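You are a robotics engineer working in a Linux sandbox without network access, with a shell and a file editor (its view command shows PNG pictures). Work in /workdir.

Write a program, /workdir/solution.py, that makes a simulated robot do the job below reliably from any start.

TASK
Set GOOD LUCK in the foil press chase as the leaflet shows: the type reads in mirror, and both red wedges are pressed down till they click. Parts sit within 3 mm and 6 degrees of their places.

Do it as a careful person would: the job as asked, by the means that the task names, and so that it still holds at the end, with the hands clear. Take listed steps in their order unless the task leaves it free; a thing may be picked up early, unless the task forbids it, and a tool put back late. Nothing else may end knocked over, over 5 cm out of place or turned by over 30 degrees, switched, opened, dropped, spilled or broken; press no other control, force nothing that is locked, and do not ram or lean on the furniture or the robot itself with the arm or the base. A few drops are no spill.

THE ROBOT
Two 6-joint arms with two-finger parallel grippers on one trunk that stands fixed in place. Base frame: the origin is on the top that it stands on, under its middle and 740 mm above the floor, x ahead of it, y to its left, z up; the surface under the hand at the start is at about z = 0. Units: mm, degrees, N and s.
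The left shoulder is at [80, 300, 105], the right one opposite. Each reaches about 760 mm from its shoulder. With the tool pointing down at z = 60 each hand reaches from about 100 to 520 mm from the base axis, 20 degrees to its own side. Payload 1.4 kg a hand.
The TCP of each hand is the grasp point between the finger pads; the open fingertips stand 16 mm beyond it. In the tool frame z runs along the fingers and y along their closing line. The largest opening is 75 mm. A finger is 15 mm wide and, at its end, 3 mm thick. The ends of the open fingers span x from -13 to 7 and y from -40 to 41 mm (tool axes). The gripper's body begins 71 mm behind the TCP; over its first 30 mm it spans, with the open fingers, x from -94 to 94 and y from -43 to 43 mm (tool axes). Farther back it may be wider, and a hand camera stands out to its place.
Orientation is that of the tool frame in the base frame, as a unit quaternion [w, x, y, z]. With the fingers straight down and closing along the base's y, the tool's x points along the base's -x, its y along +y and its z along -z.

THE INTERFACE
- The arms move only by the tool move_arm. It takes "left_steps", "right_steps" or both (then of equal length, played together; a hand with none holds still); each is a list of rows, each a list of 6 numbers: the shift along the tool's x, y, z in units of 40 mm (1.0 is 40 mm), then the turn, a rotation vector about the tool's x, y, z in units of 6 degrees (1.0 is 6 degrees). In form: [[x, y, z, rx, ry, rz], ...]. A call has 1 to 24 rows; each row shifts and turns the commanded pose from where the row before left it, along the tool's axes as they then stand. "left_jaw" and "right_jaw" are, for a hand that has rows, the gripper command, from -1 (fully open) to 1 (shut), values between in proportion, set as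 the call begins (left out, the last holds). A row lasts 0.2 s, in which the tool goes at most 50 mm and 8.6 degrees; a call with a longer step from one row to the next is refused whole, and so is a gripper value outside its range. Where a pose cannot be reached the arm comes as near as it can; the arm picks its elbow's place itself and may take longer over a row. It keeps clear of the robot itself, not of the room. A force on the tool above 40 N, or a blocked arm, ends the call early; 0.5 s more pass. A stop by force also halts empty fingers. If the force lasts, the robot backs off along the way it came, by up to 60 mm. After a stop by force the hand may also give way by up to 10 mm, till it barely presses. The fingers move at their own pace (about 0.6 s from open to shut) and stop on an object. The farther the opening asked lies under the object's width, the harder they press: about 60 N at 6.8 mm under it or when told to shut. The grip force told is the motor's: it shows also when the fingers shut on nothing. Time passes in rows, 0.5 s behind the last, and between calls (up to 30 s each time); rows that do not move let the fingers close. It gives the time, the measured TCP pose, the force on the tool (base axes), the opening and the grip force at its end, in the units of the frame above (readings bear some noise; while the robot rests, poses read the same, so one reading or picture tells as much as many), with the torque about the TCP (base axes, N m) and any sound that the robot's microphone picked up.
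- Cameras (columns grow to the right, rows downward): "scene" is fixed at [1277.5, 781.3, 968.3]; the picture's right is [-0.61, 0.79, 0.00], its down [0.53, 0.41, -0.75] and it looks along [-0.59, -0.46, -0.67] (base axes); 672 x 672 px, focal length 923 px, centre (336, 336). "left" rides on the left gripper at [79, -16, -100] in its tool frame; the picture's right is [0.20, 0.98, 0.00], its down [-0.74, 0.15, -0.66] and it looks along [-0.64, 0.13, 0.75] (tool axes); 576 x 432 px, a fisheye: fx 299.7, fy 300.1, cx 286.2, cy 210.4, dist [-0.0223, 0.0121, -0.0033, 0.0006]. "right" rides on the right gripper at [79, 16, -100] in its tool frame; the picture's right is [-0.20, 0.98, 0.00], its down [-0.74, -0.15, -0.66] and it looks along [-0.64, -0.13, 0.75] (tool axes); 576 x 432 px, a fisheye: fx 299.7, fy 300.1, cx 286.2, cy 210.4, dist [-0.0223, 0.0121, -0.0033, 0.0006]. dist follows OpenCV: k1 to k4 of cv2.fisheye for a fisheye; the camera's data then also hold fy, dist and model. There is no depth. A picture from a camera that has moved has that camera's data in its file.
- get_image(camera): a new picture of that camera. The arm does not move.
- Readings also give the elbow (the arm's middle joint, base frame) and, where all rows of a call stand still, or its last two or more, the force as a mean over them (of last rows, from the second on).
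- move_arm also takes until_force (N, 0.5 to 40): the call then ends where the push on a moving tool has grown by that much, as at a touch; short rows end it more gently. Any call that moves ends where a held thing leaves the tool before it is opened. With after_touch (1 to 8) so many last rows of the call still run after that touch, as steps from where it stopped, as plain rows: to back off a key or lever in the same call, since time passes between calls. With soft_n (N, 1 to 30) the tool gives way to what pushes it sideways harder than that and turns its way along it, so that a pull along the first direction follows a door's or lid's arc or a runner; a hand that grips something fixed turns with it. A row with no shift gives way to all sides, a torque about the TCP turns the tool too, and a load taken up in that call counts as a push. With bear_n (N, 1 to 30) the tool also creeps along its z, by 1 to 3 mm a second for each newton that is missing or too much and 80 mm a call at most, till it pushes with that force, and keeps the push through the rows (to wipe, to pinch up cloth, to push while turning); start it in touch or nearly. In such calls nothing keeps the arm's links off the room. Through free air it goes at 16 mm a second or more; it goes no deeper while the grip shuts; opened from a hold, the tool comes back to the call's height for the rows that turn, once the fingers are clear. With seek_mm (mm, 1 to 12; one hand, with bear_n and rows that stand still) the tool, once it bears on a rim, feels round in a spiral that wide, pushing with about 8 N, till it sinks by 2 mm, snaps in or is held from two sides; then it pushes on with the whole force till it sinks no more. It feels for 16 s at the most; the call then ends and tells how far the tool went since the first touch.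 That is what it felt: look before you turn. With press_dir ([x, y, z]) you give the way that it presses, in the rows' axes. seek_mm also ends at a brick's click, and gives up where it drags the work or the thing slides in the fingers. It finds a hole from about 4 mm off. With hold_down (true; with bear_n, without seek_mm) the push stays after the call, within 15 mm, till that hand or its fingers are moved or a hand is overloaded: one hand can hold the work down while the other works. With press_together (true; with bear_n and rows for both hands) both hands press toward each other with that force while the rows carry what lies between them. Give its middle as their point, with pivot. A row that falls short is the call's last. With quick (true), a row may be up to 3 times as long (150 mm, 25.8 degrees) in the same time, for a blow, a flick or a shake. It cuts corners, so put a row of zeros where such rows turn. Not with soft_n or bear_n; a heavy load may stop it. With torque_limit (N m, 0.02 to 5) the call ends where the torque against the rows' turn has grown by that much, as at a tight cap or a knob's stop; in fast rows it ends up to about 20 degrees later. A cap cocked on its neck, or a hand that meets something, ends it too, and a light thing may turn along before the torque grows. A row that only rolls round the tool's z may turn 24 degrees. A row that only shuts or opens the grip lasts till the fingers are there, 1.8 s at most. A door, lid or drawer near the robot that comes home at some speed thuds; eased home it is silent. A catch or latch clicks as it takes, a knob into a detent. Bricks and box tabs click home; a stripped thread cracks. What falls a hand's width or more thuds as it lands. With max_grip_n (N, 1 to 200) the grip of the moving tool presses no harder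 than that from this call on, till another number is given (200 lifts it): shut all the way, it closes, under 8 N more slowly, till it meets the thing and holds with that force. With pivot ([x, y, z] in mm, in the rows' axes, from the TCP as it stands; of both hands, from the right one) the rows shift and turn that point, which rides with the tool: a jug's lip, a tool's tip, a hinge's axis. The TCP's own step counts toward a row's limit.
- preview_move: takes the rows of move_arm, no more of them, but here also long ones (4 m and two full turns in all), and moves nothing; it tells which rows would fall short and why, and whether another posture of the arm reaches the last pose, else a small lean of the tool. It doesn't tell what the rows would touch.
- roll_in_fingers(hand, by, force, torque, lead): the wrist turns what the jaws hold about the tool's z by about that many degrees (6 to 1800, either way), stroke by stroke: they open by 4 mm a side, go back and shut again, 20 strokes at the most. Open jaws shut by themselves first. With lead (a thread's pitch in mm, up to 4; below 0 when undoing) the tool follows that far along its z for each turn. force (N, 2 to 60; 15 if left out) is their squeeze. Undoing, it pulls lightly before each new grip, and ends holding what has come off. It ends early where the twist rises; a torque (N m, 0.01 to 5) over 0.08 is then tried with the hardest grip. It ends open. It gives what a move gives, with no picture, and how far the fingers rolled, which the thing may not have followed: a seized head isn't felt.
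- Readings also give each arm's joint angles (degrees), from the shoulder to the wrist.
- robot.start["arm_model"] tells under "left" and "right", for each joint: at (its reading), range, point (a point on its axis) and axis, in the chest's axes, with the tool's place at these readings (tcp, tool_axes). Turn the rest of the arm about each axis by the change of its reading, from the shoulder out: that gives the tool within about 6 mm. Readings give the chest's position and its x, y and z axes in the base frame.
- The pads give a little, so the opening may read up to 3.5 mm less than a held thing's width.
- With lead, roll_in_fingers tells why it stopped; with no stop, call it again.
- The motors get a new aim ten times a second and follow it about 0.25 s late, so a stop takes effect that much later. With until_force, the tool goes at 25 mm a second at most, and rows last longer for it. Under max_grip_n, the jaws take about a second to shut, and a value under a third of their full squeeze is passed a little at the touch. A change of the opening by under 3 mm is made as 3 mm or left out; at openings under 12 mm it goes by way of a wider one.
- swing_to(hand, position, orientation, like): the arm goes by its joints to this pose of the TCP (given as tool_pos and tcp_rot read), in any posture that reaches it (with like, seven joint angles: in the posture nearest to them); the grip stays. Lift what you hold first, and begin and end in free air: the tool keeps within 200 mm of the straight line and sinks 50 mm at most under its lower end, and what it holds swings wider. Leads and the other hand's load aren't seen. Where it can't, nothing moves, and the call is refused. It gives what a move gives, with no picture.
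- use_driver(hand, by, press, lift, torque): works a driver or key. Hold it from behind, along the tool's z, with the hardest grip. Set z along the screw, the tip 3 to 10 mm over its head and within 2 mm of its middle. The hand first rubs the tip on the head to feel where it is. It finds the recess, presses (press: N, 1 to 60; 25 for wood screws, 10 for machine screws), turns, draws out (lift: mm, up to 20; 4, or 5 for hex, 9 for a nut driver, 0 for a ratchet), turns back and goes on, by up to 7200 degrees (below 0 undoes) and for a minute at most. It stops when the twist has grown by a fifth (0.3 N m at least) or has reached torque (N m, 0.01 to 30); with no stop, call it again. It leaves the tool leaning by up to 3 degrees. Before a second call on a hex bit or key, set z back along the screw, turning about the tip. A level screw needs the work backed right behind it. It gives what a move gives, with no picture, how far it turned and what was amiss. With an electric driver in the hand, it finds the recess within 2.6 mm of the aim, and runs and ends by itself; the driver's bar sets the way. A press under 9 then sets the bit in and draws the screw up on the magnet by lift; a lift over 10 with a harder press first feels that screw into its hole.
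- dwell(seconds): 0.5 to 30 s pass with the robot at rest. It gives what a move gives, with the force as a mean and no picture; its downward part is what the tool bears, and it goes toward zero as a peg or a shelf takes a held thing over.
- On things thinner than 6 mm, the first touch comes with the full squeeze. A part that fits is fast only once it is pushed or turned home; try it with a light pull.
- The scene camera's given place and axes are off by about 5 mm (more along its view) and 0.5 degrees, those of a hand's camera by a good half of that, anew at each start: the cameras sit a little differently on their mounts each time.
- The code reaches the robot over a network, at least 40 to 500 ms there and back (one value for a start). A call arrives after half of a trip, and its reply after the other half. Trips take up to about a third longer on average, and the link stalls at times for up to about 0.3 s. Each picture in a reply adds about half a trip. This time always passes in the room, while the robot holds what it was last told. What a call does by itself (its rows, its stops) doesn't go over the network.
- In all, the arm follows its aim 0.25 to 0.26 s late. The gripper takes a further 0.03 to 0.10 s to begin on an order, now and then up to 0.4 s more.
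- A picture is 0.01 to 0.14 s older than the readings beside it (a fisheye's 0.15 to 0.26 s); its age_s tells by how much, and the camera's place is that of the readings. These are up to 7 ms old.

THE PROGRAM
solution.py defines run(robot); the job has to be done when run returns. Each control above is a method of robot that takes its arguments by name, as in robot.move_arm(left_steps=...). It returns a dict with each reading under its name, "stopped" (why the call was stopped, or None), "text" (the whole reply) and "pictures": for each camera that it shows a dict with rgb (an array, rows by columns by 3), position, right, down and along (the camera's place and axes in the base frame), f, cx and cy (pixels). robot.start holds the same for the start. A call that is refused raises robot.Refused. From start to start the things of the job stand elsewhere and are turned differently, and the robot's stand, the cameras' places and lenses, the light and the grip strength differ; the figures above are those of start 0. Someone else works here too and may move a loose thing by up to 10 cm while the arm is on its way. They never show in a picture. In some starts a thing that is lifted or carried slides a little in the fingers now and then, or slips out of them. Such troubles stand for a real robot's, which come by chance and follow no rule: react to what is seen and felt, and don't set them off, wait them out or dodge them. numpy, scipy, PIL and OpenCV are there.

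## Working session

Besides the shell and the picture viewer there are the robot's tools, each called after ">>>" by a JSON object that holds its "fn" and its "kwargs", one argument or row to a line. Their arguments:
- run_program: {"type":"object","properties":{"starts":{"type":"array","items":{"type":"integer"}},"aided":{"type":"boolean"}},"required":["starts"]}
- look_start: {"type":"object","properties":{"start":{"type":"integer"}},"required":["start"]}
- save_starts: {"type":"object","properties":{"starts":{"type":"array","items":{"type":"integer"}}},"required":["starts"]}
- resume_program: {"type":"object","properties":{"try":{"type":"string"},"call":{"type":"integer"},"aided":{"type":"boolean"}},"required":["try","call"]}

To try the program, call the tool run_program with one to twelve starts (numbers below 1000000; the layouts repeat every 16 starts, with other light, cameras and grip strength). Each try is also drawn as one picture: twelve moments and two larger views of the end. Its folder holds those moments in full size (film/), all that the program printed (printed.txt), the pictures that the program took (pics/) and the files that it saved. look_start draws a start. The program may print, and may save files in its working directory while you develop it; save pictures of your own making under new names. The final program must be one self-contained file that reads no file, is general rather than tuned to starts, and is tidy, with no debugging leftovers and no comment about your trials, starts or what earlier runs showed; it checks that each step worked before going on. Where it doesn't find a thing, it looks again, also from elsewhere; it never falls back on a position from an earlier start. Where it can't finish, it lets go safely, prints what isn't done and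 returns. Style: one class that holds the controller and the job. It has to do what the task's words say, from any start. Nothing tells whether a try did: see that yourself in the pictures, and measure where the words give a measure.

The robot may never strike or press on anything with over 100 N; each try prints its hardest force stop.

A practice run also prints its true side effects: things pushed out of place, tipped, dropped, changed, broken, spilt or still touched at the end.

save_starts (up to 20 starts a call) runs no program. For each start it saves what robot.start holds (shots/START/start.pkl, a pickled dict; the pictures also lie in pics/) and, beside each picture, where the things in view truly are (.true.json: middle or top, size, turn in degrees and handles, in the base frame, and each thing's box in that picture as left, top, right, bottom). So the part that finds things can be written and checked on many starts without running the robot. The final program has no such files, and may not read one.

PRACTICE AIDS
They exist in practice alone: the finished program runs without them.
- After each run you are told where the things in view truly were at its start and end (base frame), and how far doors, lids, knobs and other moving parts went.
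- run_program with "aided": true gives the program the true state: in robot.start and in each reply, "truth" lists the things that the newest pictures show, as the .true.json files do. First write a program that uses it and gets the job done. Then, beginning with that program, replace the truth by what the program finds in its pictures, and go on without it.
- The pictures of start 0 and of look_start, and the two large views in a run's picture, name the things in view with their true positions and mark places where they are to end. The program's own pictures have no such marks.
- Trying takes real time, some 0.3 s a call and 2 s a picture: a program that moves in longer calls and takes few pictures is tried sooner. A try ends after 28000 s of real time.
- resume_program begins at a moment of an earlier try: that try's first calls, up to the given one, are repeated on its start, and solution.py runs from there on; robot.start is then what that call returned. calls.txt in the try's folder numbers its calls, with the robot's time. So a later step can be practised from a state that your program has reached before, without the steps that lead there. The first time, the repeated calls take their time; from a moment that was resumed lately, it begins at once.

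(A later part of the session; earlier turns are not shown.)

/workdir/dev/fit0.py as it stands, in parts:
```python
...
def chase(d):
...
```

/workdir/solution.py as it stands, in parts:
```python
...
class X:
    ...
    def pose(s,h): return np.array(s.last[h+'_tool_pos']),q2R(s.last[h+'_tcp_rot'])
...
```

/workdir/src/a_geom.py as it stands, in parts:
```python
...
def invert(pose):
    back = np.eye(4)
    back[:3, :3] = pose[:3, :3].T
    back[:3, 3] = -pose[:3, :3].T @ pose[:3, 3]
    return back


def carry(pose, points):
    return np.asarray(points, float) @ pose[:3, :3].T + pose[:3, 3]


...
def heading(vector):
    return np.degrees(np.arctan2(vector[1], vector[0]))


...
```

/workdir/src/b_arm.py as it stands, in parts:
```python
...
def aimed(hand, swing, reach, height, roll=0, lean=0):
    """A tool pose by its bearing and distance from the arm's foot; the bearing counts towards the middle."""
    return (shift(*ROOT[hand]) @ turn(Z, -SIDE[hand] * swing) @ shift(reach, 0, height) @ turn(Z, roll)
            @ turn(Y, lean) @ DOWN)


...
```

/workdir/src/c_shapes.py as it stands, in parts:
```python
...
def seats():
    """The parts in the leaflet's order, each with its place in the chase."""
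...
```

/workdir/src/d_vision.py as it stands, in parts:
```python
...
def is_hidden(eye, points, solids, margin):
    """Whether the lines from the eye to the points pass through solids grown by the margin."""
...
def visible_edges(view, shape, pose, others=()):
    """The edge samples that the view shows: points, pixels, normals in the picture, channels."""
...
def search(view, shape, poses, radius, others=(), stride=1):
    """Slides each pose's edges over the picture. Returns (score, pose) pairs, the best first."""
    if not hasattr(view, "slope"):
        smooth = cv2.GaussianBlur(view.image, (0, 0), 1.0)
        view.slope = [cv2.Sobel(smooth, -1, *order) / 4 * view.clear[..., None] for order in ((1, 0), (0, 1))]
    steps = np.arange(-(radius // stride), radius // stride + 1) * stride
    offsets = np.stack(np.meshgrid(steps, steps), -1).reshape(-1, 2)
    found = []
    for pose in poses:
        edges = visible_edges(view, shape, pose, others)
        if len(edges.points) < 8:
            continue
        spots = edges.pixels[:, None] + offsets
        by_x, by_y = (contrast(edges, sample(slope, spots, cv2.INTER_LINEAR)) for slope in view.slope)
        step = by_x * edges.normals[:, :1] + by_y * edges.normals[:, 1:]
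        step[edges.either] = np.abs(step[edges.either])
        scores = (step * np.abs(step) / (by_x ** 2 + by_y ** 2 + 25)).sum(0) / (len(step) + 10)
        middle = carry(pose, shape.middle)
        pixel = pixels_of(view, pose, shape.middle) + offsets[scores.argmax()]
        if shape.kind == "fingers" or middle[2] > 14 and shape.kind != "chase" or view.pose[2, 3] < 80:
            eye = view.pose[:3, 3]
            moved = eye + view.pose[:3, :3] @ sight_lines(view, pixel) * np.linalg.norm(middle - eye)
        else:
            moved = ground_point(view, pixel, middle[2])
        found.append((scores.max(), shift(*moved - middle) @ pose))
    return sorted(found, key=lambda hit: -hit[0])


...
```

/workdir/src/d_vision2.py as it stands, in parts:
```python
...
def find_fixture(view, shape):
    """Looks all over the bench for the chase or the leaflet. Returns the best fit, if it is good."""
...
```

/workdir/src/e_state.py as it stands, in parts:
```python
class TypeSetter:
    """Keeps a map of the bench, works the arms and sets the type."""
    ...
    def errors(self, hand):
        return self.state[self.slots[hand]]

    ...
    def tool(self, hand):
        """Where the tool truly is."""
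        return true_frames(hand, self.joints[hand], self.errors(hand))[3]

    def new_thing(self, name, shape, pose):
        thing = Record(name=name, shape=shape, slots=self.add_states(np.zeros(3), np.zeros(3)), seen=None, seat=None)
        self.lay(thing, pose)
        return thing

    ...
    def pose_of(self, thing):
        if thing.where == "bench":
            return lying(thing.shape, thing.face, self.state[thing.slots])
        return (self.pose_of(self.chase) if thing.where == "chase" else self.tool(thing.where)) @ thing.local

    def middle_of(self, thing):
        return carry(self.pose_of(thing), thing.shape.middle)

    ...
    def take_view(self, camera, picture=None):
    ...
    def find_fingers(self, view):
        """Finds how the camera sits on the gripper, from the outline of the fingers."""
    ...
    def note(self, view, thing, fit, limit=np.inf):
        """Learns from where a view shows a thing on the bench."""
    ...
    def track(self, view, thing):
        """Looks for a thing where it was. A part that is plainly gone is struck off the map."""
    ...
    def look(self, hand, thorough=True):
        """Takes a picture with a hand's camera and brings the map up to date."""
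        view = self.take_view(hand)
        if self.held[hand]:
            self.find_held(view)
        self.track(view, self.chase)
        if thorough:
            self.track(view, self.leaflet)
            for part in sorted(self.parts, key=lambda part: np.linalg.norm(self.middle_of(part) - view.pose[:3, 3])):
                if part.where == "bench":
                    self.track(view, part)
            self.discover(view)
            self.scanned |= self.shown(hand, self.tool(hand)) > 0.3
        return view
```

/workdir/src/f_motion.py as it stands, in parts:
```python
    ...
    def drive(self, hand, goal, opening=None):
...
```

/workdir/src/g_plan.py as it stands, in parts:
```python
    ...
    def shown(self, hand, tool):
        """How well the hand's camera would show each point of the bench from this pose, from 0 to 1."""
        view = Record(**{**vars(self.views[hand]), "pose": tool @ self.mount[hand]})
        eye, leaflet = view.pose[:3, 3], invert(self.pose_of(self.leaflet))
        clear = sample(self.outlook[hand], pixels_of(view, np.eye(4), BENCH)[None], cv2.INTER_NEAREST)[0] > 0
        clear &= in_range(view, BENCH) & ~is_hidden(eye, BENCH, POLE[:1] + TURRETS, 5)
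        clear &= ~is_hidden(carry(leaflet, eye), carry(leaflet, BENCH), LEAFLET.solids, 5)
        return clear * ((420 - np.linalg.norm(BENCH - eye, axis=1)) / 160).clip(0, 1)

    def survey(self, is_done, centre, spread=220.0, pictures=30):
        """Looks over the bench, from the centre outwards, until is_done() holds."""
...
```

View /workdir/runs/007_start12/film.png

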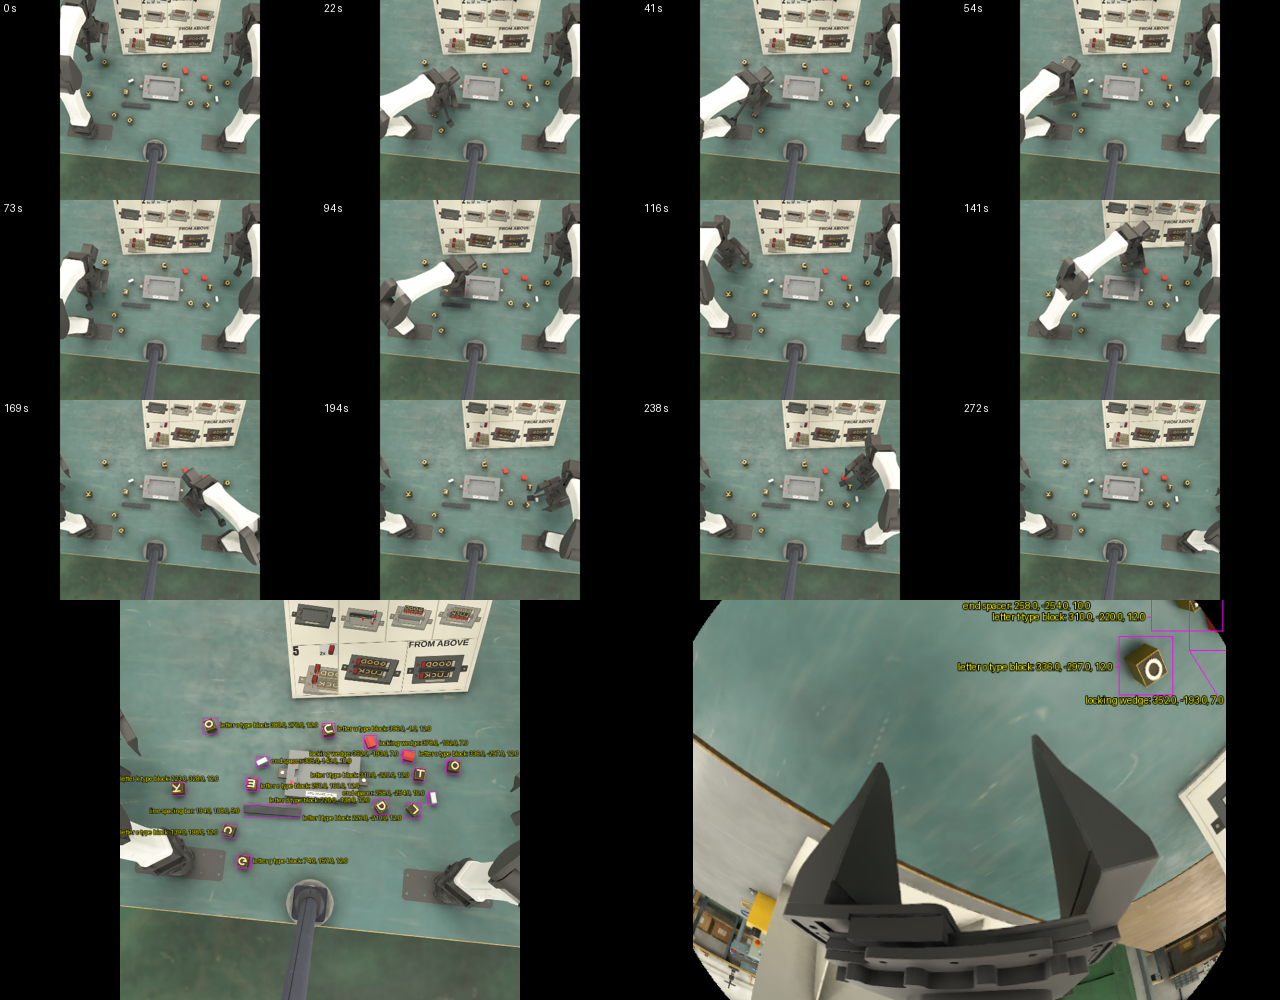

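```bash
cd /workdir && head -12 runs/007_start12/calls.txt | cut -c1-250; ls runs/007_start12/pics | head -8; tail -30 runs/007_start12/printed.txt | cut -c1-300; python - <<'E'
import pickle
D=pickle.load(open('runs/007_start12/log.pkl','rb'))
print(D['moves'][5][2]); print(D['start'].keys()); print(D['start']['arm_model']['left'])
E
cat runs/007_start12/pics/003_left.json
```

```text
1 1.8 s move_arm
2 1.9 s preview_move
3 7.2 s move_arm
4 9.4 s move_arm
5 9.5 s get_image
6 9.6 s preview_move
7 15.0 s move_arm
8 16.0 s move_arm
9 16.0 s get_image
10 16.1 s preview_move
11 21.5 s move_arm
12 22.5 s move_arm
000_left.json
000_left.png
000_right.json
000_right.png
000_scene.json
000_scene.png
006_left.json
006_left.png
go left [394.3 256.1  49.8] err [-1.8 -2.1  1.4] [-0.1 -0.2 -0. ] [-2.5, 0.4, -0.2] 75.0 None 123.4 
go left [374.  -18.6  49.8] err [-0.8 -1.4  2.2] [-0.3 -0.2  0.1] [3.0, -4.5, 0.6] 75.0 None 127.8 
go left [406.8  17.5  49.8] err [-2.5 -4.4  4.1] [-0.8 -0.3 -1. ] [-5.9, 2.2, 0.0] 75.0 None 135.8 
go left [391.  -26.1  61.5] err [ 1.8  3.3 -7.3] [0.9 0.5 1. ] [-0.7, 0.4, -0.5] 75.0 None 142.4 
go left [300. 200. 100.] err [-0.7 -2.   0.9] [-0.1  0.  -0.5] [4.6, -1.6, 0.9] 75.0 None 147.1 
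go left [250. 430. 110.] err [ 1.3 -1.7  1.2] [-0.  -0.4 -0.7] [3.1, 2.7, 1.7] 75.0 None 150.2 
go right [ 300. -200.  100.] err [ 0.3 -1.5 -0.4] [-0.   0.2 -0.1] [2.1, 1.1, 0.5] 75.0 None 152.0 
go right [ 241.5 -156.9   49.8] err [-0.7 -0.4  0.6] [-0.2 -0.1  0.4] [0.8, 0.0, 1.6] 75.0 None 155.5 
go right [ 243.5 -120.9   49.8] err [ 0.1 -0.3 -0.2] [ 0.2 -0.1 -0.3] [-0.5, -1.7, -0.5] 75.0 None 159.3 
go right [ 207.5 -122.1   49.8] err [ 1.1 -0.1 -0.2] [ 0.1  0.1 -0.2] [2.4, 3.3, -0.3] 75.0 None 163.1 
go right [ 235.7 -232.4   49.8] err [1.2 0.  0.4] [-0.2 -0.2  0.3] [0.3, -0.5, -0.7] 75.0 None 176.2 
go right [ 247.5 -198.3   49.8] err [0.7 0.3 0.2] [ 0.2 -0.3 -0.4] [-3.7, -1.7, -0.1] 75.0 None 179.7 
go right [ 212.5 -189.6   49.8] err [1.  0.1 0.3] [-0.1  0.2 -0.3] [0.9, 3.4, -0.6] 75.0 None 183.6 
go right [ 261.4 -278.2   49.8] err [-1.1  0.7  0.5] [-0.   0.2  0.3] [1.8, -1.4, -1.5] 75.0 None 196.3 
go right [ 281.8 -248.5   49.8] err [ 0.1 -0.   1.1] [ 0.1 -0.1 -0.4] [-4.2, -1.4, -1.2] 75.0 None 199.8 
go right [ 250.4 -230.8   49.8] err [ 0.6 -1.4 -0. ] [-0.   0.  -0.5] [1.7, 2.5, 0.2] 75.0 None 203.5 
go right [ 315.4 -243.9   49.8] err [ 0.5 -0.7  0.1] [-0.2 -0.1  0.3] [-1.4, 0.1, -1.1] 75.0 None 210.4 
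go right [ 333.3 -212.5   49.8] err [0.5 0.3 0.5] [ 0.3 -0.3 -0.7] [-2.2, 0.2, -0.2] 75.0 None 214.2 
go right [ 300.5 -197.4   49.8] err [ 0.3 -0.1  0.3] [ 0.3  0.4 -0.3] [2.5, 0.8, 0.0] 75.0 None 218.0 
go right [ 334.1 -321.4   49.8] err [-0.6  1.2 -1.1] [-0.3  0.3  0.3] [-1.5, 1.8, 0.1] 75.0 None 225.3 
go right [ 360.5 -296.7   49.8] err [ 0.   0.1 -0.1] [ 0.1 -0.2 -0.5] [-5.8, -0.1, -0.8] 75.0 None 229.1 
go right [ 333.6 -272.7   49.8] err [-0.8  0.4 -0.7] [ 0.1  0.3 -0.2] [1.5, -0.3, -0.4] 75.0 None 232.9 
go right [ 358.4 -216.6   49.8] err [-0.2  0.3  0.4] [ 0.  -0.1  0.2] [-2.6, -0.4, -0.4] 75.0 None 240.2 
go right [ 374.7 -184.7   61.5] err [-1.1 -0.5 -1.6] [-0.   0.7 -0.5] [0.7, 0.8, -0.4] 75.0 None 244.2 
go right [ 341.6 -170.9   49.8] err [0.6 0.3 1.4] [ 0.7 -0.3 -0.4] [0.9, 0.4, 0.1] 75.0 None 248.2 
go right [ 389.1 -123.8   49.8] err [-0.4  0.5  0.7] [-0.3 -0.4  0.4] [-1.7, 0.0, -1.4] 75.0 None 255.9 
go right [363.3 -82.4  49.8] err [-0.   0.5  0.5] [ 0.1 -0.1 -0.4] [3.0, 4.3, 0.8] 75.0 None 263.6 
go right [381.4 -77.8  49.8] err [-1.2  0.8  1.5] [ 0.2 -0.4  0.1] [1.5, 0.2, -0.2] 75.0 None 266.0 
go right [ 300. -200.  100.] err [ 1.   1.1 -0.5] [-0.2 -0.   0.2] [4.6, 1.7, 0.6] 75.0 None 269.3 
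go right [ 250. -430.  110.] err [ 0.   0.7 -0.3] [-0.2 -0.2  0.2] [3.6, -0.9, 1.3] 75.0 None 272.3 
{'stopped': None, 'text': "clock: 30.2\nleft_tool_pos: [153.2, 179.2, 49.2]\nleft_tcp_rot: [-0.093, 0.443, 0.891, 0.046]\nleft_wrist_force: [-1.7, 2.4, -1.3]\nleft_wrist_torque: [-0.08, 0.03, -0.01]\nleft_opening: 75.0\nleft_gripper_force: 0.0\nleft_joint angles: [52.5, -2.0, 0.0, 127.5, 66.3, 90.1, -0.4]\nleft_elbow: [67.0, 290.9, 369.0]\nright_tool_pos: [397.6, -296.9, 120.6]\nright_tcp_rot: [-0.015, -0.002, 1.0, 0.002]\nright_wrist_force: [0.0, -0.4, 0.3]\nright_wrist_torque: [0.01, 0.01, -0.02]\nright_opening: 75.0\nright_gripper_force: 0.1\nright_joint angles: [0.4, 26.3, 0.0, 73.3, 82.0, 89.8, 0.2]\nright_elbow: [197.0, -299.1, 342.0]\nleft joints allow a turn about the tool's z of: [120.0, -130.0]\nchest position: [-0.0, 0.2, 104.9]\nchest axes: [[1.0, 0.0, 0.0], [0.0, 1.0, 0.0], [0.0, 0.0, 1.0]]", 'clock': 30.2, 'left_tool_pos': [153.2, 179.2, 49.2], 'left_tcp_rot': [-0.093, 0.443, 0.891, 0.046], 'left_wrist_force': [-1.7, 2.4, -1.3], 'left_wrist_torque': [-0.08, 0.03, -0.01], 'left_opening': 75.0, 'left_gripper_force': 0.0, 'left_joint angles': [52.5, -2.0, 0.0, 127.5, 66.3, 90.1, -0.4], 'left_elbow': [67.0, 290.9, 369.0], 'right_tool_pos': [397.6, -296.9, 120.6], 'right_tcp_rot': [-0.015, -0.002, 1.0, 0.002], 'right_wrist_force': [0.0, -0.4, 0.3], 'right_wrist_torque': [0.01, 0.01, -0.02], 'right_opening': 75.0, 'right_gripper_force': 0.1, 'right_joint angles': [0.4, 26.3, 0.0, 73.3, 82.0, 89.8, 0.2], 'right_elbow': [197.0, -299.1, 342.0], "left joints allow a turn about the tool's z of": [120.0, -130.0], 'chest position': [-0.0, 0.2, 104.9], 'chest axes': [[1.0, 0.0, 0.0], [0.0, 1.0, 0.0], [0.0, 0.0, 1.0]], 'pictures': {}}
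dict_keys(['stopped', 'text', 'clock', 'left_tool_pos', 'left_tcp_rot', 'left_wrist_force', 'left_wrist_torque', 'left_opening', 'left_gripper_force', 'left_joint angles', 'left_elbow', 'right_tool_pos', 'right_tcp_rot', 'right_wrist_force', 'right_wrist_torque', 'right_opening', 'right_gripper_force', 'right_joint angles', 'right_elbow', 'chest position', 'chest axes', 'truth', 'pictures', 'arm_model'])
{'at': [0.41, 25.75, 0.0, 76.13, 79.21, 89.67, 0.33], 'range': [[-148.0, 173.0], [-88.0, 118.0], [0.0, 0.0], [2.0, 175.0], [-88.0, 88.0], [2.0, 178.0], [-118.0, 118.0]], 'point': [[60.0, 300.0, -40.9], [80.0, 299.8, 0.0], [80.0, 299.8, 0.0], [194.7, 299.0, 237.8], [446.8, 297.2, 246.1], [484.9, 296.9, 171.3], [444.7, 297.0, 136.8]], 'axis': [[0.0, 0.0, -1.0], [0.0072, 1.0, 0.0], [0.0, 0.0, 0.0], [0.0072, 1.0, 0.0], [0.0072, 1.0, 0.0], [0.9998, -0.0072, -0.019], [0.0191, 0.0056, 0.9998]], 'slides': [False, False, False, False, False, False, False], 'tcp': [398.2, 296.3, 6.7], 'tool_axes': [[-0.9998, 0.0015, 0.0191], [0.0014, 1.0, -0.0057], [-0.0191, -0.0056, -0.9998]]}cat: runs/007_start12/pics/003_left.json: No such file or directory
```

```bash
cd /workdir && cat > src/h_job.py <<'E'
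    # ------------------------------------------------------------ the job

    def find_fixtures(self):
        """Finds the chase and the leaflet's stand; the arms draw back if they hide one of them."""
        for hand in SIDE:
            self.find_fingers(self.take_view(hand))
        for attempt in range(3):
            for camera in ["scene"] + list(self.outlook) * (attempt > 0):
                view = self.take_view(camera)
                for name, shape in (("chase", CHASE), ("leaflet", LEAFLET)):
                    fit = None if getattr(self, name) else find_fixture(view, shape)
                    if fit:
                        setattr(self, name, self.new_thing(name, shape, fit.pose))
                        self.note(view, getattr(self, name), fit)
            if self.chase and self.leaflet and len(self.outlook) == 2:
                return
            for hand, side in SIDE.items():
                self.drive(hand, aimed(hand, *PARKED, roll=-side * 50 * attempt, lean=15))
                if hand not in self.outlook:
                    self.find_fingers(self.take_view(hand))
        if not (self.chase and self.outlook):
            raise RuntimeError("the chase was not found")

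    def loose(self, name):
        return [part for part in self.parts if part.name == name and part.where == "bench"]

    def has_all(self):
        wanted = [name for name, _ in seats()]
        return all(sum(part.name == name for part in self.parts) >= wanted.count(name) for name in wanted)

E
cat > dev/harness.py <<'E'


# ======== development harness (not part of the final program)
import pickle, os, time, traceback, base64, zlib, sys
np.set_printoptions(precision=2, suppress=True, linewidth=200)


class Logged:
    def __init__(s, robot):
        s.r, s.log, s.n, s.truth = robot, [], 0, None
        s.Refused = robot.Refused
        s.start = robot.start
        s.truth = robot.start.get('truth')
        s.log.append(('start', {}, s.strip(robot.start)))

    def strip(s, r):
        r = dict(r)
        r['pictures'] = {c: {**p, 'rgb': cv2.imencode('.png', p['rgb'])[1]} for c, p in r.get('pictures', {}).items()}
        return r

    def __getattr__(s, name):
        def call(**k):
            s.n += 1
            try:
                r = getattr(s.r, name)(**k)
            except s.Refused as e:
                s.log.append((name, k, ('refused', str(e)))); print('REFUSED', e); raise
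            s.log.append((name, k, s.strip(r)))
            if r.get('truth'): s.truth = r['truth']
            if name != 'get_image':
                if r.get('stopped'): print(f'  [{s.n}] STOPPED', r['stopped'])
                for key in r:
                    if 'sound' in key or 'heard' in key: print(f'  [{s.n}]', key, r[key])
            return r
        return call


def overlay(J, view, tag=''):
    im = view.image.astype(np.uint8)[..., ::-1].copy()
    im = cv2.resize(im, None, fx=2, fy=2, interpolation=cv2.INTER_CUBIC)
    for t in J.parts + [J.chase, J.leaflet]:
        if t:
            for a in visible_edges(view, t.shape, J.pose_of(t)).pixels:
                cv2.circle(im, tuple(np.round(((a + .5) * 2 - .5) * 16).astype(int)), 14,
                           (255, 255, 0) if t.seen is view else (0, 0, 255), -1, cv2.LINE_AA, 4)
    cv2.putText(im, f'{J.robot.n} {tag}', (3, 22), 0, .8, (0, 255, 255), 2)
    os.makedirs(DBG, exist_ok=True)
    cv2.imwrite(f'{DBG}/{J.robot.n:04d}.jpg', im, [cv2.IMWRITE_JPEG_QUALITY, 85])


def describe(a):
    if isinstance(a, Record):
        if hasattr(a, 'shape'): return f'<{a.name}>'
        if hasattr(a, 'grasp'): return f'<{a.hand} lean {np.degrees(np.arctan2(-a.grasp[2,0], -a.grasp[2,2])):.0f} seats {a.seats} n {a.count} skew {a.skew} goal {a.goal[:2,3].round()}>'
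        return '<rec>'
    if isinstance(a, np.ndarray) and a.shape == (4, 4): return f'{a[:3,3].round(1)}h{heading(a[:,0]):.0f}'
    if callable(a): return 'fn'
    return str(a)[:60]


def traced(name):
    old = getattr(TypeSetter, name, None)
    if not old: return
    def new(J, *a, **k):
        t0 = time.process_time()
        print(f"[{J.robot.n}] {J.reply['clock']:.0f}s > {name}", *map(describe, a), flush=True)
        try:
            r = old(J, *a, **k)
        except RuntimeError as e:
            print(f'[{J.robot.n}] ! {name} raised', e); raise
        if r is not None or name == 'plan': print(f'[{J.robot.n}] < {name}', describe(r), f'cpu {time.process_time() - t0:.1f}')
        return r
    setattr(TypeSetter, name, new)


_look = TypeSetter.look
def look(J, hand, *a, **k):
    old = list(J.parts); t0 = time.process_time()
    v = _look(J, hand, *a, **k)
    isin = lambda p, l: any(p is o for o in l)
    new = [(p.name, p.face, *J.middle_of(p)[:2].round().astype(int).tolist()) for p in J.parts if not isin(p, old)]
    gone = [p.name for p in old if not isin(p, J.parts)]
    print(f'  [{J.robot.n}] look {hand}', describe(J.tool(hand)), 'C' if J.chase.seen is v else '-', 'L' if J.leaflet and J.leaflet.seen is v else '-',
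          ' '.join(p.name + {'bench': '', 'chase': '*'}.get(p.where, '^') for p in J.parts if p.seen is v and isin(p, old)), f'NEW {new}' if new else '', f'GONE {gone}' if gone else '', f'{time.process_time() - t0:.1f}s')
    overlay(J, v)
    return v
TypeSetter.look = look
for _n in ('find_fixtures', 'survey', 'plan', 'pick', 'set_down', 'insert', 'set_part', 'press', 'lock', 'check', 'let_go', 'push'): traced(_n)
DBG = 'dbg'


def show_map(J):
    for p in J.parts: print('   ', p.name, p.where, p.face, J.middle_of(p).round(1), round(heading(J.pose_of(p)[:, 0]), 1))
    print('    chase', J.state[J.chase.slots], 'leaflet', J.leaflet and J.state[J.leaflet.slots])
    for h in SIDE: print('   ', h, J.errors(h))


def freeze(J):
    d = dict(vars(J)); d.pop('robot')
    d['views'] = {c: Record(**{k: x for k, x in vars(v).items() if k in ('bend', 'focal', 'centre', 'camera')}) for c, v in J.views.items()}
    import copy
    d = copy.copy(d); memo = {}
    def cp(t):
        if t is None: return None
        if id(t) not in memo: memo[id(t)] = Record(**{**vars(t), 'seen': None, 'shape': None})
        return memo[id(t)]
    d['parts'] = [cp(p) for p in J.parts]; d['chase'] = cp(J.chase); d['leaflet'] = cp(J.leaflet)
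    d['held'] = {h: cp(p) for h, p in J.held.items()}
    d['reply'] = {k: x for k, x in J.reply.items() if k != 'pictures'}
    return zlib.compress(pickle.dumps(d))


def thaw(J, blob):
    vars(J).update(pickle.loads(zlib.decompress(blob)))
    for p in J.parts: p.shape = SHAPES[p.name]
    J.chase.shape = CHASE
    if J.leaflet: J.leaflet.shape = LEAFLET


def checkpoint(J):
    os.makedirs('ck', exist_ok=True)
    open(f'ck/{J.robot.n}.bin', 'wb').write(freeze(J)); print(f'[{J.robot.n}] checkpoint')


def experiment(J):
    J.work()


def run(robot):
    R = Logged(robot)
    J = TypeSetter(R)
    try:
        if STATE:
            thaw(J, base64.b64decode(STATE)); R.n = STATE_CALL
        experiment(J)
    except Exception:
        traceback.print_exc(file=sys.stdout)
    finally:
        try: show_map(J)
        except Exception: pass
        pickle.dump(R.log, open('log.pkl', 'wb'))
E
cat > dev/build.py <<'E'
"""build.py [final] | [exp=FILE] [ck=RUN/ck/N.bin]"""
import sys,glob,base64,os
a=dict(x.split('=') if '=' in x else (x,1) for x in sys.argv[1:])
s=''.join(open(f).read() for f in sorted(glob.glob('/workdir/src/[a-z]_*.py')))
if 'final' not in a:
    s+=open('/workdir/dev/harness.py').read()
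    if 'exp' in a: s+='\n\n'+open(a['exp']).read()
    if 'ck' in a: s+=f"\nSTATE={base64.b64encode(open(a['ck'],'rb').read())!r}\nSTATE_CALL={int(os.path.basename(a['ck'])[:-4])}\n"
    else: s+='\nSTATE=None\n'
open('/workdir/solution.py','w').write(s);compile(s,'solution.py','exec');print(len(s.splitlines()),'lines')
E
cat > dev/x1.py <<'E'
def experiment(J):
    J.find_fixtures()
    J.survey(J.has_all, J.middle_of(J.chase))
    show_map(J); checkpoint(J)
E
python - <<'E'
import re
s=open('/workdir/src/g_plan.py').read()
s=s.replace('''        eye, leaflet = view.pose[:3, 3], invert(self.pose_of(self.leaflet))
''','''        eye = view.pose[:3, 3]
''').replace('''        clear &= ~is_hidden(carry(leaflet, eye), carry(leaflet, BENCH), LEAFLET.solids, 5)
''','''        if self.leaflet:
            back = invert(self.pose_of(self.leaflet))
            clear &= ~is_hidden(carry(back, eye), carry(back, BENCH), LEAFLET.solids, 5)
''')
open('/workdir/src/g_plan.py','w').write(s)
s=open('/workdir/src/e_state.py').read()
s=s.replace('''            self.track(view, self.leaflet)
''','''            if self.leaflet:
                self.track(view, self.leaflet)
''')
open('/workdir/src/e_state.py','w').write(s)
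E
python dev/build.py exp=dev/x1.py && python -c "
import time;t=time.time();import solution;print(time.time()-t)"
```

```text
1458 lines
1.0323975086212158
```

>>> {"fn": "run_program", "kwargs": {
  "starts": [12,1,15,0],
  "aided": true
}}

```text
start 12: the program ran to its end; ended at 25 s after 12 calls; force stops 0; side effects: none; picture: runs/008_start12/film.png
truly, at the start (base frame, mm): line spacing bar middle [194.0, 108.0, 5.0], turned -89.0 degrees; end spacer middle [258.0, -254.0, 10.0], turned 103.0 degrees; letter g type block middle [123.0, 125.0, 12.0], turned 86.0 degrees; letter o type block middle [380.0, 276.0, 12.0], turned -63.0 degrees; letter o type block middle [336.0, -297.0, 12.0], turned 175.0 degrees; letter d type block middle [226.0, -138.0, 12.0], turned 38.0 degrees; end spacer middle [305.0, 143.0, 10.0], turned 33.0 degrees; letter l type block middle [226.0, -210.0, 12.0], turned -44.0 degrees; letter u type block middle [392.0, -2.0, 12.0], turned -164.0 degrees; letter c type block middle [139.0, 198.0, 12.0], turned -12.0 degrees; letter k type block middle [223.0, 328.0, 12.0], turned -169.0 degrees; locking wedge middle [378.0, -102.0, 7.0], turned 116.0 degrees; locking wedge middle [352.0, -193.0, 7.0], turned 171.0 degrees; letter t type block middle [310.0, -220.0, 12.0], turned -94.0 degrees; letter e type block middle [250.0, 160.0, 12.0], turned -90.0 degrees; leaflet middle [554.0, 3.0, 133.0], turned -83.0 degrees
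truly, at the end (base frame, mm): line spacing bar middle [194.0, 108.0, 5.0], turned -89.0 degrees; end spacer middle [258.0, -254.0, 10.0], turned 103.0 degrees; letter g type block middle [123.0, 125.0, 12.0], turned 86.0 degrees; letter o type block middle [380.0, 276.0, 12.0], turned -63.0 degrees; letter o type block middle [336.0, -297.0, 12.0], turned 175.0 degrees; letter d type block middle [226.0, -138.0, 12.0], turned 38.0 degrees; end spacer middle [305.0, 143.0, 10.0], turned 33.0 degrees; letter l type block middle [226.0, -210.0, 12.0], turned -44.0 degrees; letter u type block middle [392.0, -2.0, 12.0], turned -164.0 degrees; letter c type block middle [139.0, 198.0, 12.0], turned -12.0 degrees; letter k type block middle [223.0, 328.0, 12.0], turned -169.0 degrees; locking wedge middle [378.0, -102.0, 7.0], turned 116.0 degrees; locking wedge middle [352.0, -193.0, 7.0], turned 171.0 degrees; letter t type block middle [310.0, -220.0, 12.0], turned -94.0 degrees; letter e type block middle [250.0, 160.0, 12.0], turned -90.0 degrees; leaflet middle [554.0, 3.0, 133.0], turned -83.0 degrees
'L', 0, 226, -219), ('D', 0, 225, -146), ('U', 0, 392, -10), ('E', 0, 249, 153), ('spacer', 0, 303, 135), ('bar', 0, 193, 100)]  3.4s
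  [8] look left [327.3  31.   88.6]h-180 C L wedge U E spacer NEW [('wedge', 1, 377, -105), ('O', 0, 378, 273)] GONE ['block'] 1.2s
  [10] look left [159.7 -66.8  89.6]h-165 - - wedge T L NEW [('G', 0, 120, 122), ('C', 0, 136, 196), ('spacer', 0, 257, -258)]  0.8s
  [12] look left [360.  296.7 130.2]h-91 - - O C NEW [('K', 0, 220, 325)]  0.4s
[12] < survey True cpu 7.8
    wedge bench 1 [ 351.8 -196.5    7. ] -8.5
    O bench 0 [ 337.6 -302.5   10.9] 175.5
    T bench 0 [ 310.8 -224.6   10.9] -93.5
    L bench 0 [ 226.  -215.2   10.9] -43.7
    D bench 0 [ 225.5 -142.6   10.9] 38.1
    U bench 0 [391.2  -5.6  10.9] -164.0
    E bench 0 [247.9 156.6  10.9] -89.8
    spacer bench 0 [302.2 139.2   9.5] 33.2
    bar bench 0 [191.9 104.3   5. ] 91.0
    wedge bench 1 [ 377.1 -105.     7. ] -65.0
    O bench 0 [377.8 274.2  10.9] 117.5
    G bench 0 [120.5 121.1  10.9] 85.6
    C bench 0 [136.4 194.7  10.9] -12.8
    spacer bench 0 [ 257.  -257.4    9.5] 103.5
    K bench 0 [219.9 325.2  10.9] -168.7
    chase [283.6   -3.55 -89.66] leaflet [458.29 -10.95 -82.8 ]
    left [ 0.4   0.05  0.42  2.85  2.12  3.99  0.06  0.   -0.    0.02 -0.03 -0.03 13.39 -1.7  -3.44 -0.02 -0.89 -0.04  0.19  0.19  1.75 -0.7 ]
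    right [ 0.   -0.01 -0.01  0.   -0.    0.    0.   -0.   -0.    0.   -0.    0.    0.14  0.01  0.71  0.   -0.01  0.    0.2   0.1   1.6  -0.7 ]
[12] checkpoint
    wedge bench 1 [ 351.8 -196.5    7. ] -8.5
    O bench 0 [ 337.6 -302.5   10.9] 175.5
    T bench 0 [ 310.8 -224.6   10.9] -93.5
    L bench 0 [ 226.  -215.2   10.9] -43.7
    D bench 0 [ 225.5 -142.6   10.9] 38.1
    U bench 0 [391.2  -5.6  10.9] -164.0
    E bench 0 [247.9 156.6  10.9] -89.8
    spacer bench 0 [302.2 139.2   9.5] 33.2
    bar bench 0 [191.9 104.3   5. ] 91.0
    wedge bench 1 [ 377.1 -105.     7. ] -65.0
    O bench 0 [377.8 274.2  10.9] 117.5
    G bench 0 [120.5 121.1  10.9] 85.6
    C bench 0 [136.4 194.7  10.9] -12.8
    spacer bench 0 [ 257.  -257.4    9.5] 103.5
    K bench 0 [219.9 325.2  10.9] -168.7
    chase [283.6   -3.55 -89.66] leaflet [458.29 -10.95 -82.8 ]
    left [ 0.4   0.05  0.42  2.85  2.12  3.99  0.06  0.   -0.    0.02 -0.03 -0.03 13.39 -1.7  -3.44 -0.02 -0.89 -0.04  0.19  0.19  1.75 -0.7 ]
    right [ 0.   -0.01 -0.01  0.   -0.    0.    0.   -0.   -0.    0.   -0.    0.    0.14  0.01  0.71  0.   -0.01  0.    0.2   0.1   1.6  -0.7 ]

start 1: the program ran to its end; ended at 42 s after 21 calls; force stops 0; side effects: none; picture: runs/008_start1/film.png
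truly, at the start (base frame, mm): line spacing bar middle [338.0, 232.0, 5.0], turned -6.0 degrees; end spacer middle [340.0, -314.0, 10.0], turned 30.0 degrees; letter o type block middle [312.0, 132.0, 12.0], turned 108.0 degrees; letter o type block middle [137.0, 110.0, 12.0], turned 176.0 degrees; letter d type block middle [387.0, -148.0, 12.0], turned -97.0 degrees; end spacer middle [349.0, 5.0, 10.0], turned 83.0 degrees; letter l type block middle [138.0, 173.0, 12.0], turned -34.0 degrees; letter u type block middle [108.0, -31.0, 12.0], turned -105.0 degrees; letter c type block middle [304.0, 385.0, 12.0], turned 88.0 degrees; letter k type block middle [264.0, 137.0, 12.0], turned -112.0 degrees; locking wedge middle [316.0, -144.0, 7.0], turned -35.0 degrees; locking wedge middle [352.0, 75.0, 7.0], turned 108.0 degrees; letter t type block middle [260.0, -220.0, 12.0], turned -94.0 degrees; letter e type block middle [200.0, 160.0, 12.0], turned -90.0 degrees; leaflet middle [557.0, -31.0, 133.0], turned -97.0 degrees
truly, at the end (base frame, mm): line spacing bar middle [338.0, 232.0, 5.0], turned -6.0 degrees; end spacer middle [340.0, -314.0, 10.0], turned 30.0 degrees; letter g type block middle [129.0, 378.0, 12.0], turned 61.0 degrees; letter o type block middle [312.0, 132.0, 12.0], turned 108.0 degrees; letter o type block middle [137.0, 110.0, 12.0], turned 176.0 degrees; letter d type block middle [387.0, -148.0, 12.0], turned -97.0 degrees; end spacer middle [349.0, 5.0, 10.0], turned 83.0 degrees; letter l type block middle [138.0, 173.0, 12.0], turned -34.0 degrees; letter u type block middle [108.0, -31.0, 12.0], turned -105.0 degrees; letter c type block middle [304.0, 385.0, 12.0], turned 88.0 degrees; letter k type block middle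 [264.0, 137.0, 12.0], turned -112.0 degrees; locking wedge middle [316.0, -144.0, 7.0], turned -35.0 degrees; locking wedge middle [352.0, 75.0, 7.0], turned 108.0 degrees; letter t type block middle [260.0, -220.0, 12.0], turned -94.0 degrees; letter e type block middle [200.0, 160.0, 12.0], turned -90.0 degrees; leaflet middle [557.0, -31.0, 133.0], turned -97.0 degrees
50), ('O', 0, 312, 131), ('bar', 0, 338, 230)]  1.6s
  [11] look left [160.5 -66.8  88.2]h-165 C - T O E L NEW [('U', 0, 107, -32)]  0.8s
  [13] look left [358.7 298.4  90.5]h-135 - - bar NEW [('block', 0, 143, 374), ('C', 0, 305, 385)]  0.7s
  [15] look left [271.8 242.5  90.3]h-149 - - wedge K O NEW [('G', 0, 129, 379)] GONE ['block'] 0.5s
  [17] look left [211.   39.2  89.6]h-150 C - wedge O L   0.5s
  [21] look right [ 284.  -304.   131.5]h133 - - D NEW [('spacer', 0, 340, -314)]  0.5s
[21] < survey True cpu 9.7
    wedge bench 1 [ 314.6 -143.9    7. ] 143.7
    wedge bench 1 [350.6  76.2   7. ] -72.5
    T bench 0 [ 258.7 -219.7   10.9] -93.7
    O bench 0 [136.3 111.1  10.9] 175.4
    K bench 0 [262.6 137.9  10.9] -112.0
    E bench 0 [199.  161.5  10.9] -90.1
    L bench 0 [136.7 175.2  10.9] -34.2
    spacer bench 0 [346.4   6.1   9.5] 85.6
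    D bench 0 [ 385.6 -147.1   10.9] -96.3
    O bench 0 [310.5 132.8  10.9] 107.5
    bar bench 0 [336.4 233.    5. ] 173.7
    U bench 0 [105.9 -29.6  10.9] -105.5
    C bench 0 [304.4 386.6  10.9] 86.1
    G bench 0 [128.1 380.5  10.9] 61.3
    spacer bench 0 [ 339.5 -314.1    9.5] 30.4
    chase [233.43   1.07 -90.09] leaflet [461.1  -17.11 -97.33]
    left [-1.11  0.32  0.23  3.53 -4.53  3.21 -0.04  0.01 -0.05 -0.03 -0.02  0.01 17.04  9.91 -1.7   0.38 -0.51  0.1   0.29  0.19  1.84 -0.67]
    right [-0.06 -0.07 -0.22 -1.18  0.45  2.24 -0.01 -0.   -0.01 -0.    0.    0.   -4.29 -2.48  1.76 -0.06 -0.05 -0.01  0.22  0.07  1.6  -0.7 ]
[21] checkpoint
    wedge bench 1 [ 314.6 -143.9    7. ] 143.7
    wedge bench 1 [350.6  76.2   7. ] -72.5
    T bench 0 [ 258.7 -219.7   10.9] -93.7
    O bench 0 [136.3 111.1  10.9] 175.4
    K bench 0 [262.6 137.9  10.9] -112.0
    E bench 0 [199.  161.5  10.9] -90.1
    L bench 0 [136.7 175.2  10.9] -34.2
    spacer bench 0 [346.4   6.1   9.5] 85.6
    D bench 0 [ 385.6 -147.1   10.9] -96.3
    O bench 0 [310.5 132.8  10.9] 107.5
    bar bench 0 [336.4 233.    5. ] 173.7
    U bench 0 [105.9 -29.6  10.9] -105.5
    C bench 0 [304.4 386.6  10.9] 86.1
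    G bench 0 [128.1 380.5  10.9] 61.3
    spacer bench 0 [ 339.5 -314.1    9.5] 30.4
    chase [233.43   1.07 -90.09] leaflet [461.1  -17.11 -97.33]
    left [-1.11  0.32  0.23  3.53 -4.53  3.21 -0.04  0.01 -0.05 -0.03 -0.02  0.01 17.04  9.91 -1.7   0.38 -0.51  0.1   0.29  0.19  1.84 -0.67]
    right [-0.06 -0.07 -0.22 -1.18  0.45  2.24 -0.01 -0.   -0.01 -0.    0.    0.   -4.29 -2.48  1.76 -0.06 -0.05 -0.01  0.22  0.07  1.6  -0.7 ]

start 15: the program ran to its end; ended at 97 s after 50 calls; force stops 0; side effects: none; picture: runs/008_start15/film.png
truly, at the start (base frame, mm): line spacing bar middle [115.0, 16.0, 5.0], turned 54.0 degrees; end spacer middle [279.0, -355.0, 10.0], turned -145.0 degrees; letter g type block middle [412.0, 287.0, 12.0], turned -77.0 degrees; letter o type block middle [393.0, -88.0, 12.0], turned -145.0 degrees; letter o type block middle [394.0, 216.0, 12.0], turned -173.0 degrees; letter d type block middle [280.0, -165.0, 12.0], turned 86.0 degrees; end spacer middle [351.0, -273.0, 10.0], turned 1.0 degrees; letter l type block middle [434.0, 103.0, 12.0], turned 174.0 degrees; letter u type block middle [487.0, -214.0, 12.0], turned 141.0 degrees; letter c type block middle [359.0, -9.0, 12.0], turned 8.0 degrees; letter k type block middle [108.0, 131.0, 12.0], turned -48.0 degrees; locking wedge middle [439.0, -11.0, 7.0], turned -115.0 degrees; locking wedge middle [313.0, 148.0, 7.0], turned -155.0 degrees; letter t type block middle [310.0, -220.0, 12.0], turned -94.0 degrees; letter e type block middle [250.0, 160.0, 12.0], turned -90.0 degrees; leaflet middle [577.0, 70.0, 133.0], turned -89.0 degrees
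truly, at the end (base frame, mm): line spacing bar middle [115.0, 16.0, 5.0], turned 54.0 degrees; letter g type block middle [412.0, 287.0, 12.0], turned -77.0 degrees; letter o type block middle [393.0, -88.0, 12.0], turned -145.0 degrees; letter o type block middle [394.0, 216.0, 12.0], turned -173.0 degrees; letter d type block middle [280.0, -165.0, 12.0], turned 86.0 degrees; letter l type block middle [434.0, 103.0, 12.0], turned 174.0 degrees; letter u type block middle [487.0, -214.0, 12.0], turned 141.0 degrees; letter c type block middle [359.0, -9.0, 12.0], turned 8.0 degrees; letter k type block middle [108.0, 131.0, 12.0], turned -48.0 degrees; locking wedge middle [439.0, -11.0, 7.0], turned -115.0 degrees; locking wedge middle [313.0, 148.0, 7.0], turned -155.0 degrees; letter e type block middle [250.0, 160.0, 12.0], turned -90.0 degrees; letter t type block middle [310.0, -220.0, 12.0], turned -94.0 degrees; leaflet middle [577.0, 70.0, 133.0], turned -89.0 degrees
1  90.2]h75 - - L E O  GONE ['spacer'] 1.2s
  [37] look left [170.2 107.3  89.3]h75 C - wedge C E wedge K   0.6s
  [39] look left [348.3 377.9  90. ]h105 - -    0.1s
  [41] look left [439.2 301.4  90.3]h90 - - E O G   1.1s
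  [44] look right [ 250.6 -409.3  130.5]h106 - -    0.1s
  [46] look right [ 426.7 -400.   128.9]h120 - -    0.1s
  [48] look right [ 391.3 -111.8   89.8]h165 - - T D O spacer C wedge U   0.9s
  [50] look right [119.4 -87.3  89.8]h165 C - K NEW [('bar', 0, 114, 16)]  1.1s
[50] < survey True cpu 19.9
    wedge bench 1 [311.7 147.5   7. ] 25.5
    T bench 0 [ 309.1 -221.1   10.9] -94.3
    D bench 0 [ 279.4 -165.7   10.9] 86.2
    O bench 0 [392.7 -88.3  10.9] 35.2
    L bench 0 [434.3 102.4  10.9] 173.3
    spacer bench 0 [ 277.5 -355.5    9.5] 34.3
    spacer bench 0 [ 349.4 -274.2    9.5] 0.4
    C bench 0 [358.1  -9.1  10.9] 8.8
    E bench 0 [249.9 159.6  10.9] -90.0
    wedge bench 1 [438.3 -12.    7. ] 65.1
    U bench 0 [ 485.9 -215.5   10.9] 140.8
    K bench 0 [107.6 130.3  10.9] -48.4
    O bench 0 [393.9 215.2  10.9] -172.8
    G bench 0 [411.7 287.   10.9] -76.6
    bar bench 0 [114.2  15.9   5. ] 53.7
    chase [284.16  -0.39 -90.13] leaflet [ 684.63 -275.69  -33.02]
    left [-0.29 -0.09 -0.3  -2.11 -0.74 -1.15 -0.07 -0.01  0.04  0.05  0.06 -0.03 -9.32 -0.33 -1.41  0.15 -0.5   0.03  0.32  0.06  1.12 -0.97]
    right [-0.16  0.71  0.28  1.34 -1.29  2.87 -0.05  0.03 -0.04 -0.01 -0.01  0.01  8.63 -4.88 -1.25 -0.31 -1.35 -0.01  0.12  0.17  1.38 -0.94]
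[50] checkpoint
    wedge bench 1 [311.7 147.5   7. ] 25.5
    T bench 0 [ 309.1 -221.1   10.9] -94.3
    D bench 0 [ 279.4 -165.7   10.9] 86.2
    O bench 0 [392.7 -88.3  10.9] 35.2
    L bench 0 [434.3 102.4  10.9] 173.3
    spacer bench 0 [ 277.5 -355.5    9.5] 34.3
    spacer bench 0 [ 349.4 -274.2    9.5] 0.4
    C bench 0 [358.1  -9.1  10.9] 8.8
    E bench 0 [249.9 159.6  10.9] -90.0
    wedge bench 1 [438.3 -12.    7. ] 65.1
    U bench 0 [ 485.9 -215.5   10.9] 140.8
    K bench 0 [107.6 130.3  10.9] -48.4
    O bench 0 [393.9 215.2  10.9] -172.8
    G bench 0 [411.7 287.   10.9] -76.6
    bar bench 0 [114.2  15.9   5. ] 53.7
    chase [284.16  -0.39 -90.13] leaflet [ 684.63 -275.69  -33.02]
    left [-0.29 -0.09 -0.3  -2.11 -0.74 -1.15 -0.07 -0.01  0.04  0.05  0.06 -0.03 -9.32 -0.33 -1.41  0.15 -0.5   0.03  0.32  0.06  1.12 -0.97]
    right [-0.16  0.71  0.28  1.34 -1.29  2.87 -0.05  0.03 -0.04 -0.01 -0.01  0.01  8.63 -4.88 -1.25 -0.31 -1.35 -0.01  0.12  0.17  1.38 -0.94]

start 0: the program ran to its end; ended at 122 s after 60 calls; force stops 0; side effects: none; picture: runs/008_start0/film.png
truly, at the start (base frame, mm): line spacing bar middle [796.0, 248.0, 5.0], turned -29.0 degrees; end spacer middle [299.0, 209.0, 10.0], turned 18.0 degrees; letter g type block middle [501.0, 42.0, 12.0], turned -46.0 degrees; letter o type block middle [703.0, 166.0, 12.0], turned -119.0 degrees; letter o type block middle [338.0, -5.0, 12.0], turned -145.0 degrees; letter d type block middle [445.0, 78.0, 12.0], turned 150.0 degrees; end spacer middle [220.0, 56.0, 10.0], turned 100.0 degrees; letter l type block middle [490.0, 345.0, 12.0], turned -11.0 degrees; letter c type block middle [551.0, 95.0, 12.0], turned -80.0 degrees; letter k type block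 middle [652.0, 7.0, 12.0], turned -165.0 degrees; locking wedge middle [175.0, 189.0, 7.0], turned -71.0 degrees; locking wedge middle [350.0, 264.0, 7.0], turned 55.0 degrees; leaflet middle [479.0, -148.0, 133.0], turned 180.0 degrees; letter e type block middle [610.0, 200.0, 12.0], turned 180.0 degrees; leaflet middle [450.0, -571.0, 133.0], turned 0.0 degrees
truly, at the end (base frame, mm): line spacing bar middle [796.0, 248.0, 5.0], turned -29.0 degrees; end spacer middle [299.0, 209.0, 10.0], turned 18.0 degrees; letter g type block middle [501.0, 42.0, 12.0], turned -46.0 degrees; letter o type block middle [703.0, 166.0, 12.0], turned -119.0 degrees; letter o type block middle [338.0, -5.0, 12.0], turned -145.0 degrees; letter d type block middle [445.0, 78.0, 12.0], turned 150.0 degrees; end spacer middle [220.0, 56.0, 10.0], turned 100.0 degrees; letter l type block middle [490.0, 345.0, 12.0], turned -11.0 degrees; letter u type block middle [105.0, 79.0, 12.0], turned 27.0 degrees; letter c type block middle [551.0, 95.0, 12.0], turned -80.0 degrees; letter k type block middle [652.0, 7.0, 12.0], turned -165.0 degrees; locking wedge middle [175.0, 189.0, 7.0], turned -71.0 degrees; locking wedge middle [350.0, 264.0, 7.0], turned 55.0 degrees; letter t type block middle [230.0, 140.0, 12.0], turned 176.0 degrees; leaflet middle [479.0, -148.0, 133.0], turned 180.0 degrees; leaflet middle [450.0, -571.0, 133.0], turned 0.0 degrees
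 ['block'] 0.7s
  [41] look left [272.4 356.3 129.4]h-120 - - L   0.2s
  [43] look right [ 427.6 -399.9   89.4]h-105 - -    0.1s
  [45] look right [ 426.4 -398.    91.5]h-150 - -    0.2s
  [48] look left [326.9  30.8  89.8]h-135 - L O spacer wedge T U   0.3s
  [50] look left [437.9 299.7 130.2]h-135 - - L E NEW [('O', 0, 703, 167)] GONE ['block'] 0.4s
  [52] look left [157.4 -68.2 127.9]h105 - L O   0.2s
  [54] look left [438.7 298.9  90.8]h90 C - L E wedge wedge T spacer   0.5s
  [56] look left [251.1 408.9 130.2]h165 - L wedge T spacer   0.8s
  [58] look left [270.7 358.1  90.7]h-120 - - L wedge   0.4s
  [60] look left [136.5  11.   88.8]h-165 - - U   0.2s
[60] < survey False cpu 20.6
    O bench 0 [338.3  -6.   10.9] -144.3
    C bench 0 [550.4  95.2  10.9] -79.5
    L bench 0 [489.3 344.6  10.9] -10.5
    G bench 0 [501.4  41.8  10.9] -45.3
    D bench 0 [444.7  77.5  10.9] 150.1
    E bench 0 [609.9 200.1  10.9] -179.8
    spacer bench 0 [220.2  55.3   9.5] 100.5
    wedge bench 1 [175.1 187.8   7. ] 109.4
    wedge bench 1 [349.9 263.9   7. ] -124.1
    T bench 0 [229.8 138.8  10.9] 176.3
    U bench 0 [104.8  77.6  10.9] 26.5
    spacer bench 0 [299.3 208.8   9.5] 18.7
    O bench 0 [703.3 166.6  10.9] -119.0
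    chase [ 449.54  164.79 -179.82] leaflet [481.34 -53.82 179.95]
    left [ 0.01  0.42 -0.12  0.64  0.66 -1.73  0.07  0.01 -0.04 -0.03 -0.07  0.01  4.15 -3.26 -1.56  0.11 -0.84  0.    0.33  0.17  1.16 -0.74]
    right [ 0.   -0.01 -0.01  0.   -0.    0.    0.   -0.   -0.    0.   -0.    0.    0.14  0.01  0.71  0.   -0.01  0.    0.2   0.1   1.6  -0.7 ]
[60] checkpoint
    O bench 0 [338.3  -6.   10.9] -144.3
    C bench 0 [550.4  95.2  10.9] -79.5
    L bench 0 [489.3 344.6  10.9] -10.5
    G bench 0 [501.4  41.8  10.9] -45.3
    D bench 0 [444.7  77.5  10.9] 150.1
    E bench 0 [609.9 200.1  10.9] -179.8
    spacer bench 0 [220.2  55.3   9.5] 100.5
    wedge bench 1 [175.1 187.8   7. ] 109.4
    wedge bench 1 [349.9 263.9   7. ] -124.1
    T bench 0 [229.8 138.8  10.9] 176.3
    U bench 0 [104.8  77.6  10.9] 26.5
    spacer bench 0 [299.3 208.8   9.5] 18.7
    O bench 0 [703.3 166.6  10.9] -119.0
    chase [ 449.54  164.79 -179.82] leaflet [481.34 -53.82 179.95]
    left [ 0.01  0.42 -0.12  0.64  0.66 -1.73  0.07  0.01 -0.04 -0.03 -0.07  0.01  4.15 -3.26 -1.56  0.11 -0.84  0.    0.33  0.17  1.16 -0.74]
    right [ 0.   -0.01 -0.01  0.   -0.    0.    0.   -0.   -0.    0.   -0.    0.    0.14  0.01  0.71  0.   -0.01  0.    0.2   0.1   1.6  -0.7 ]
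```

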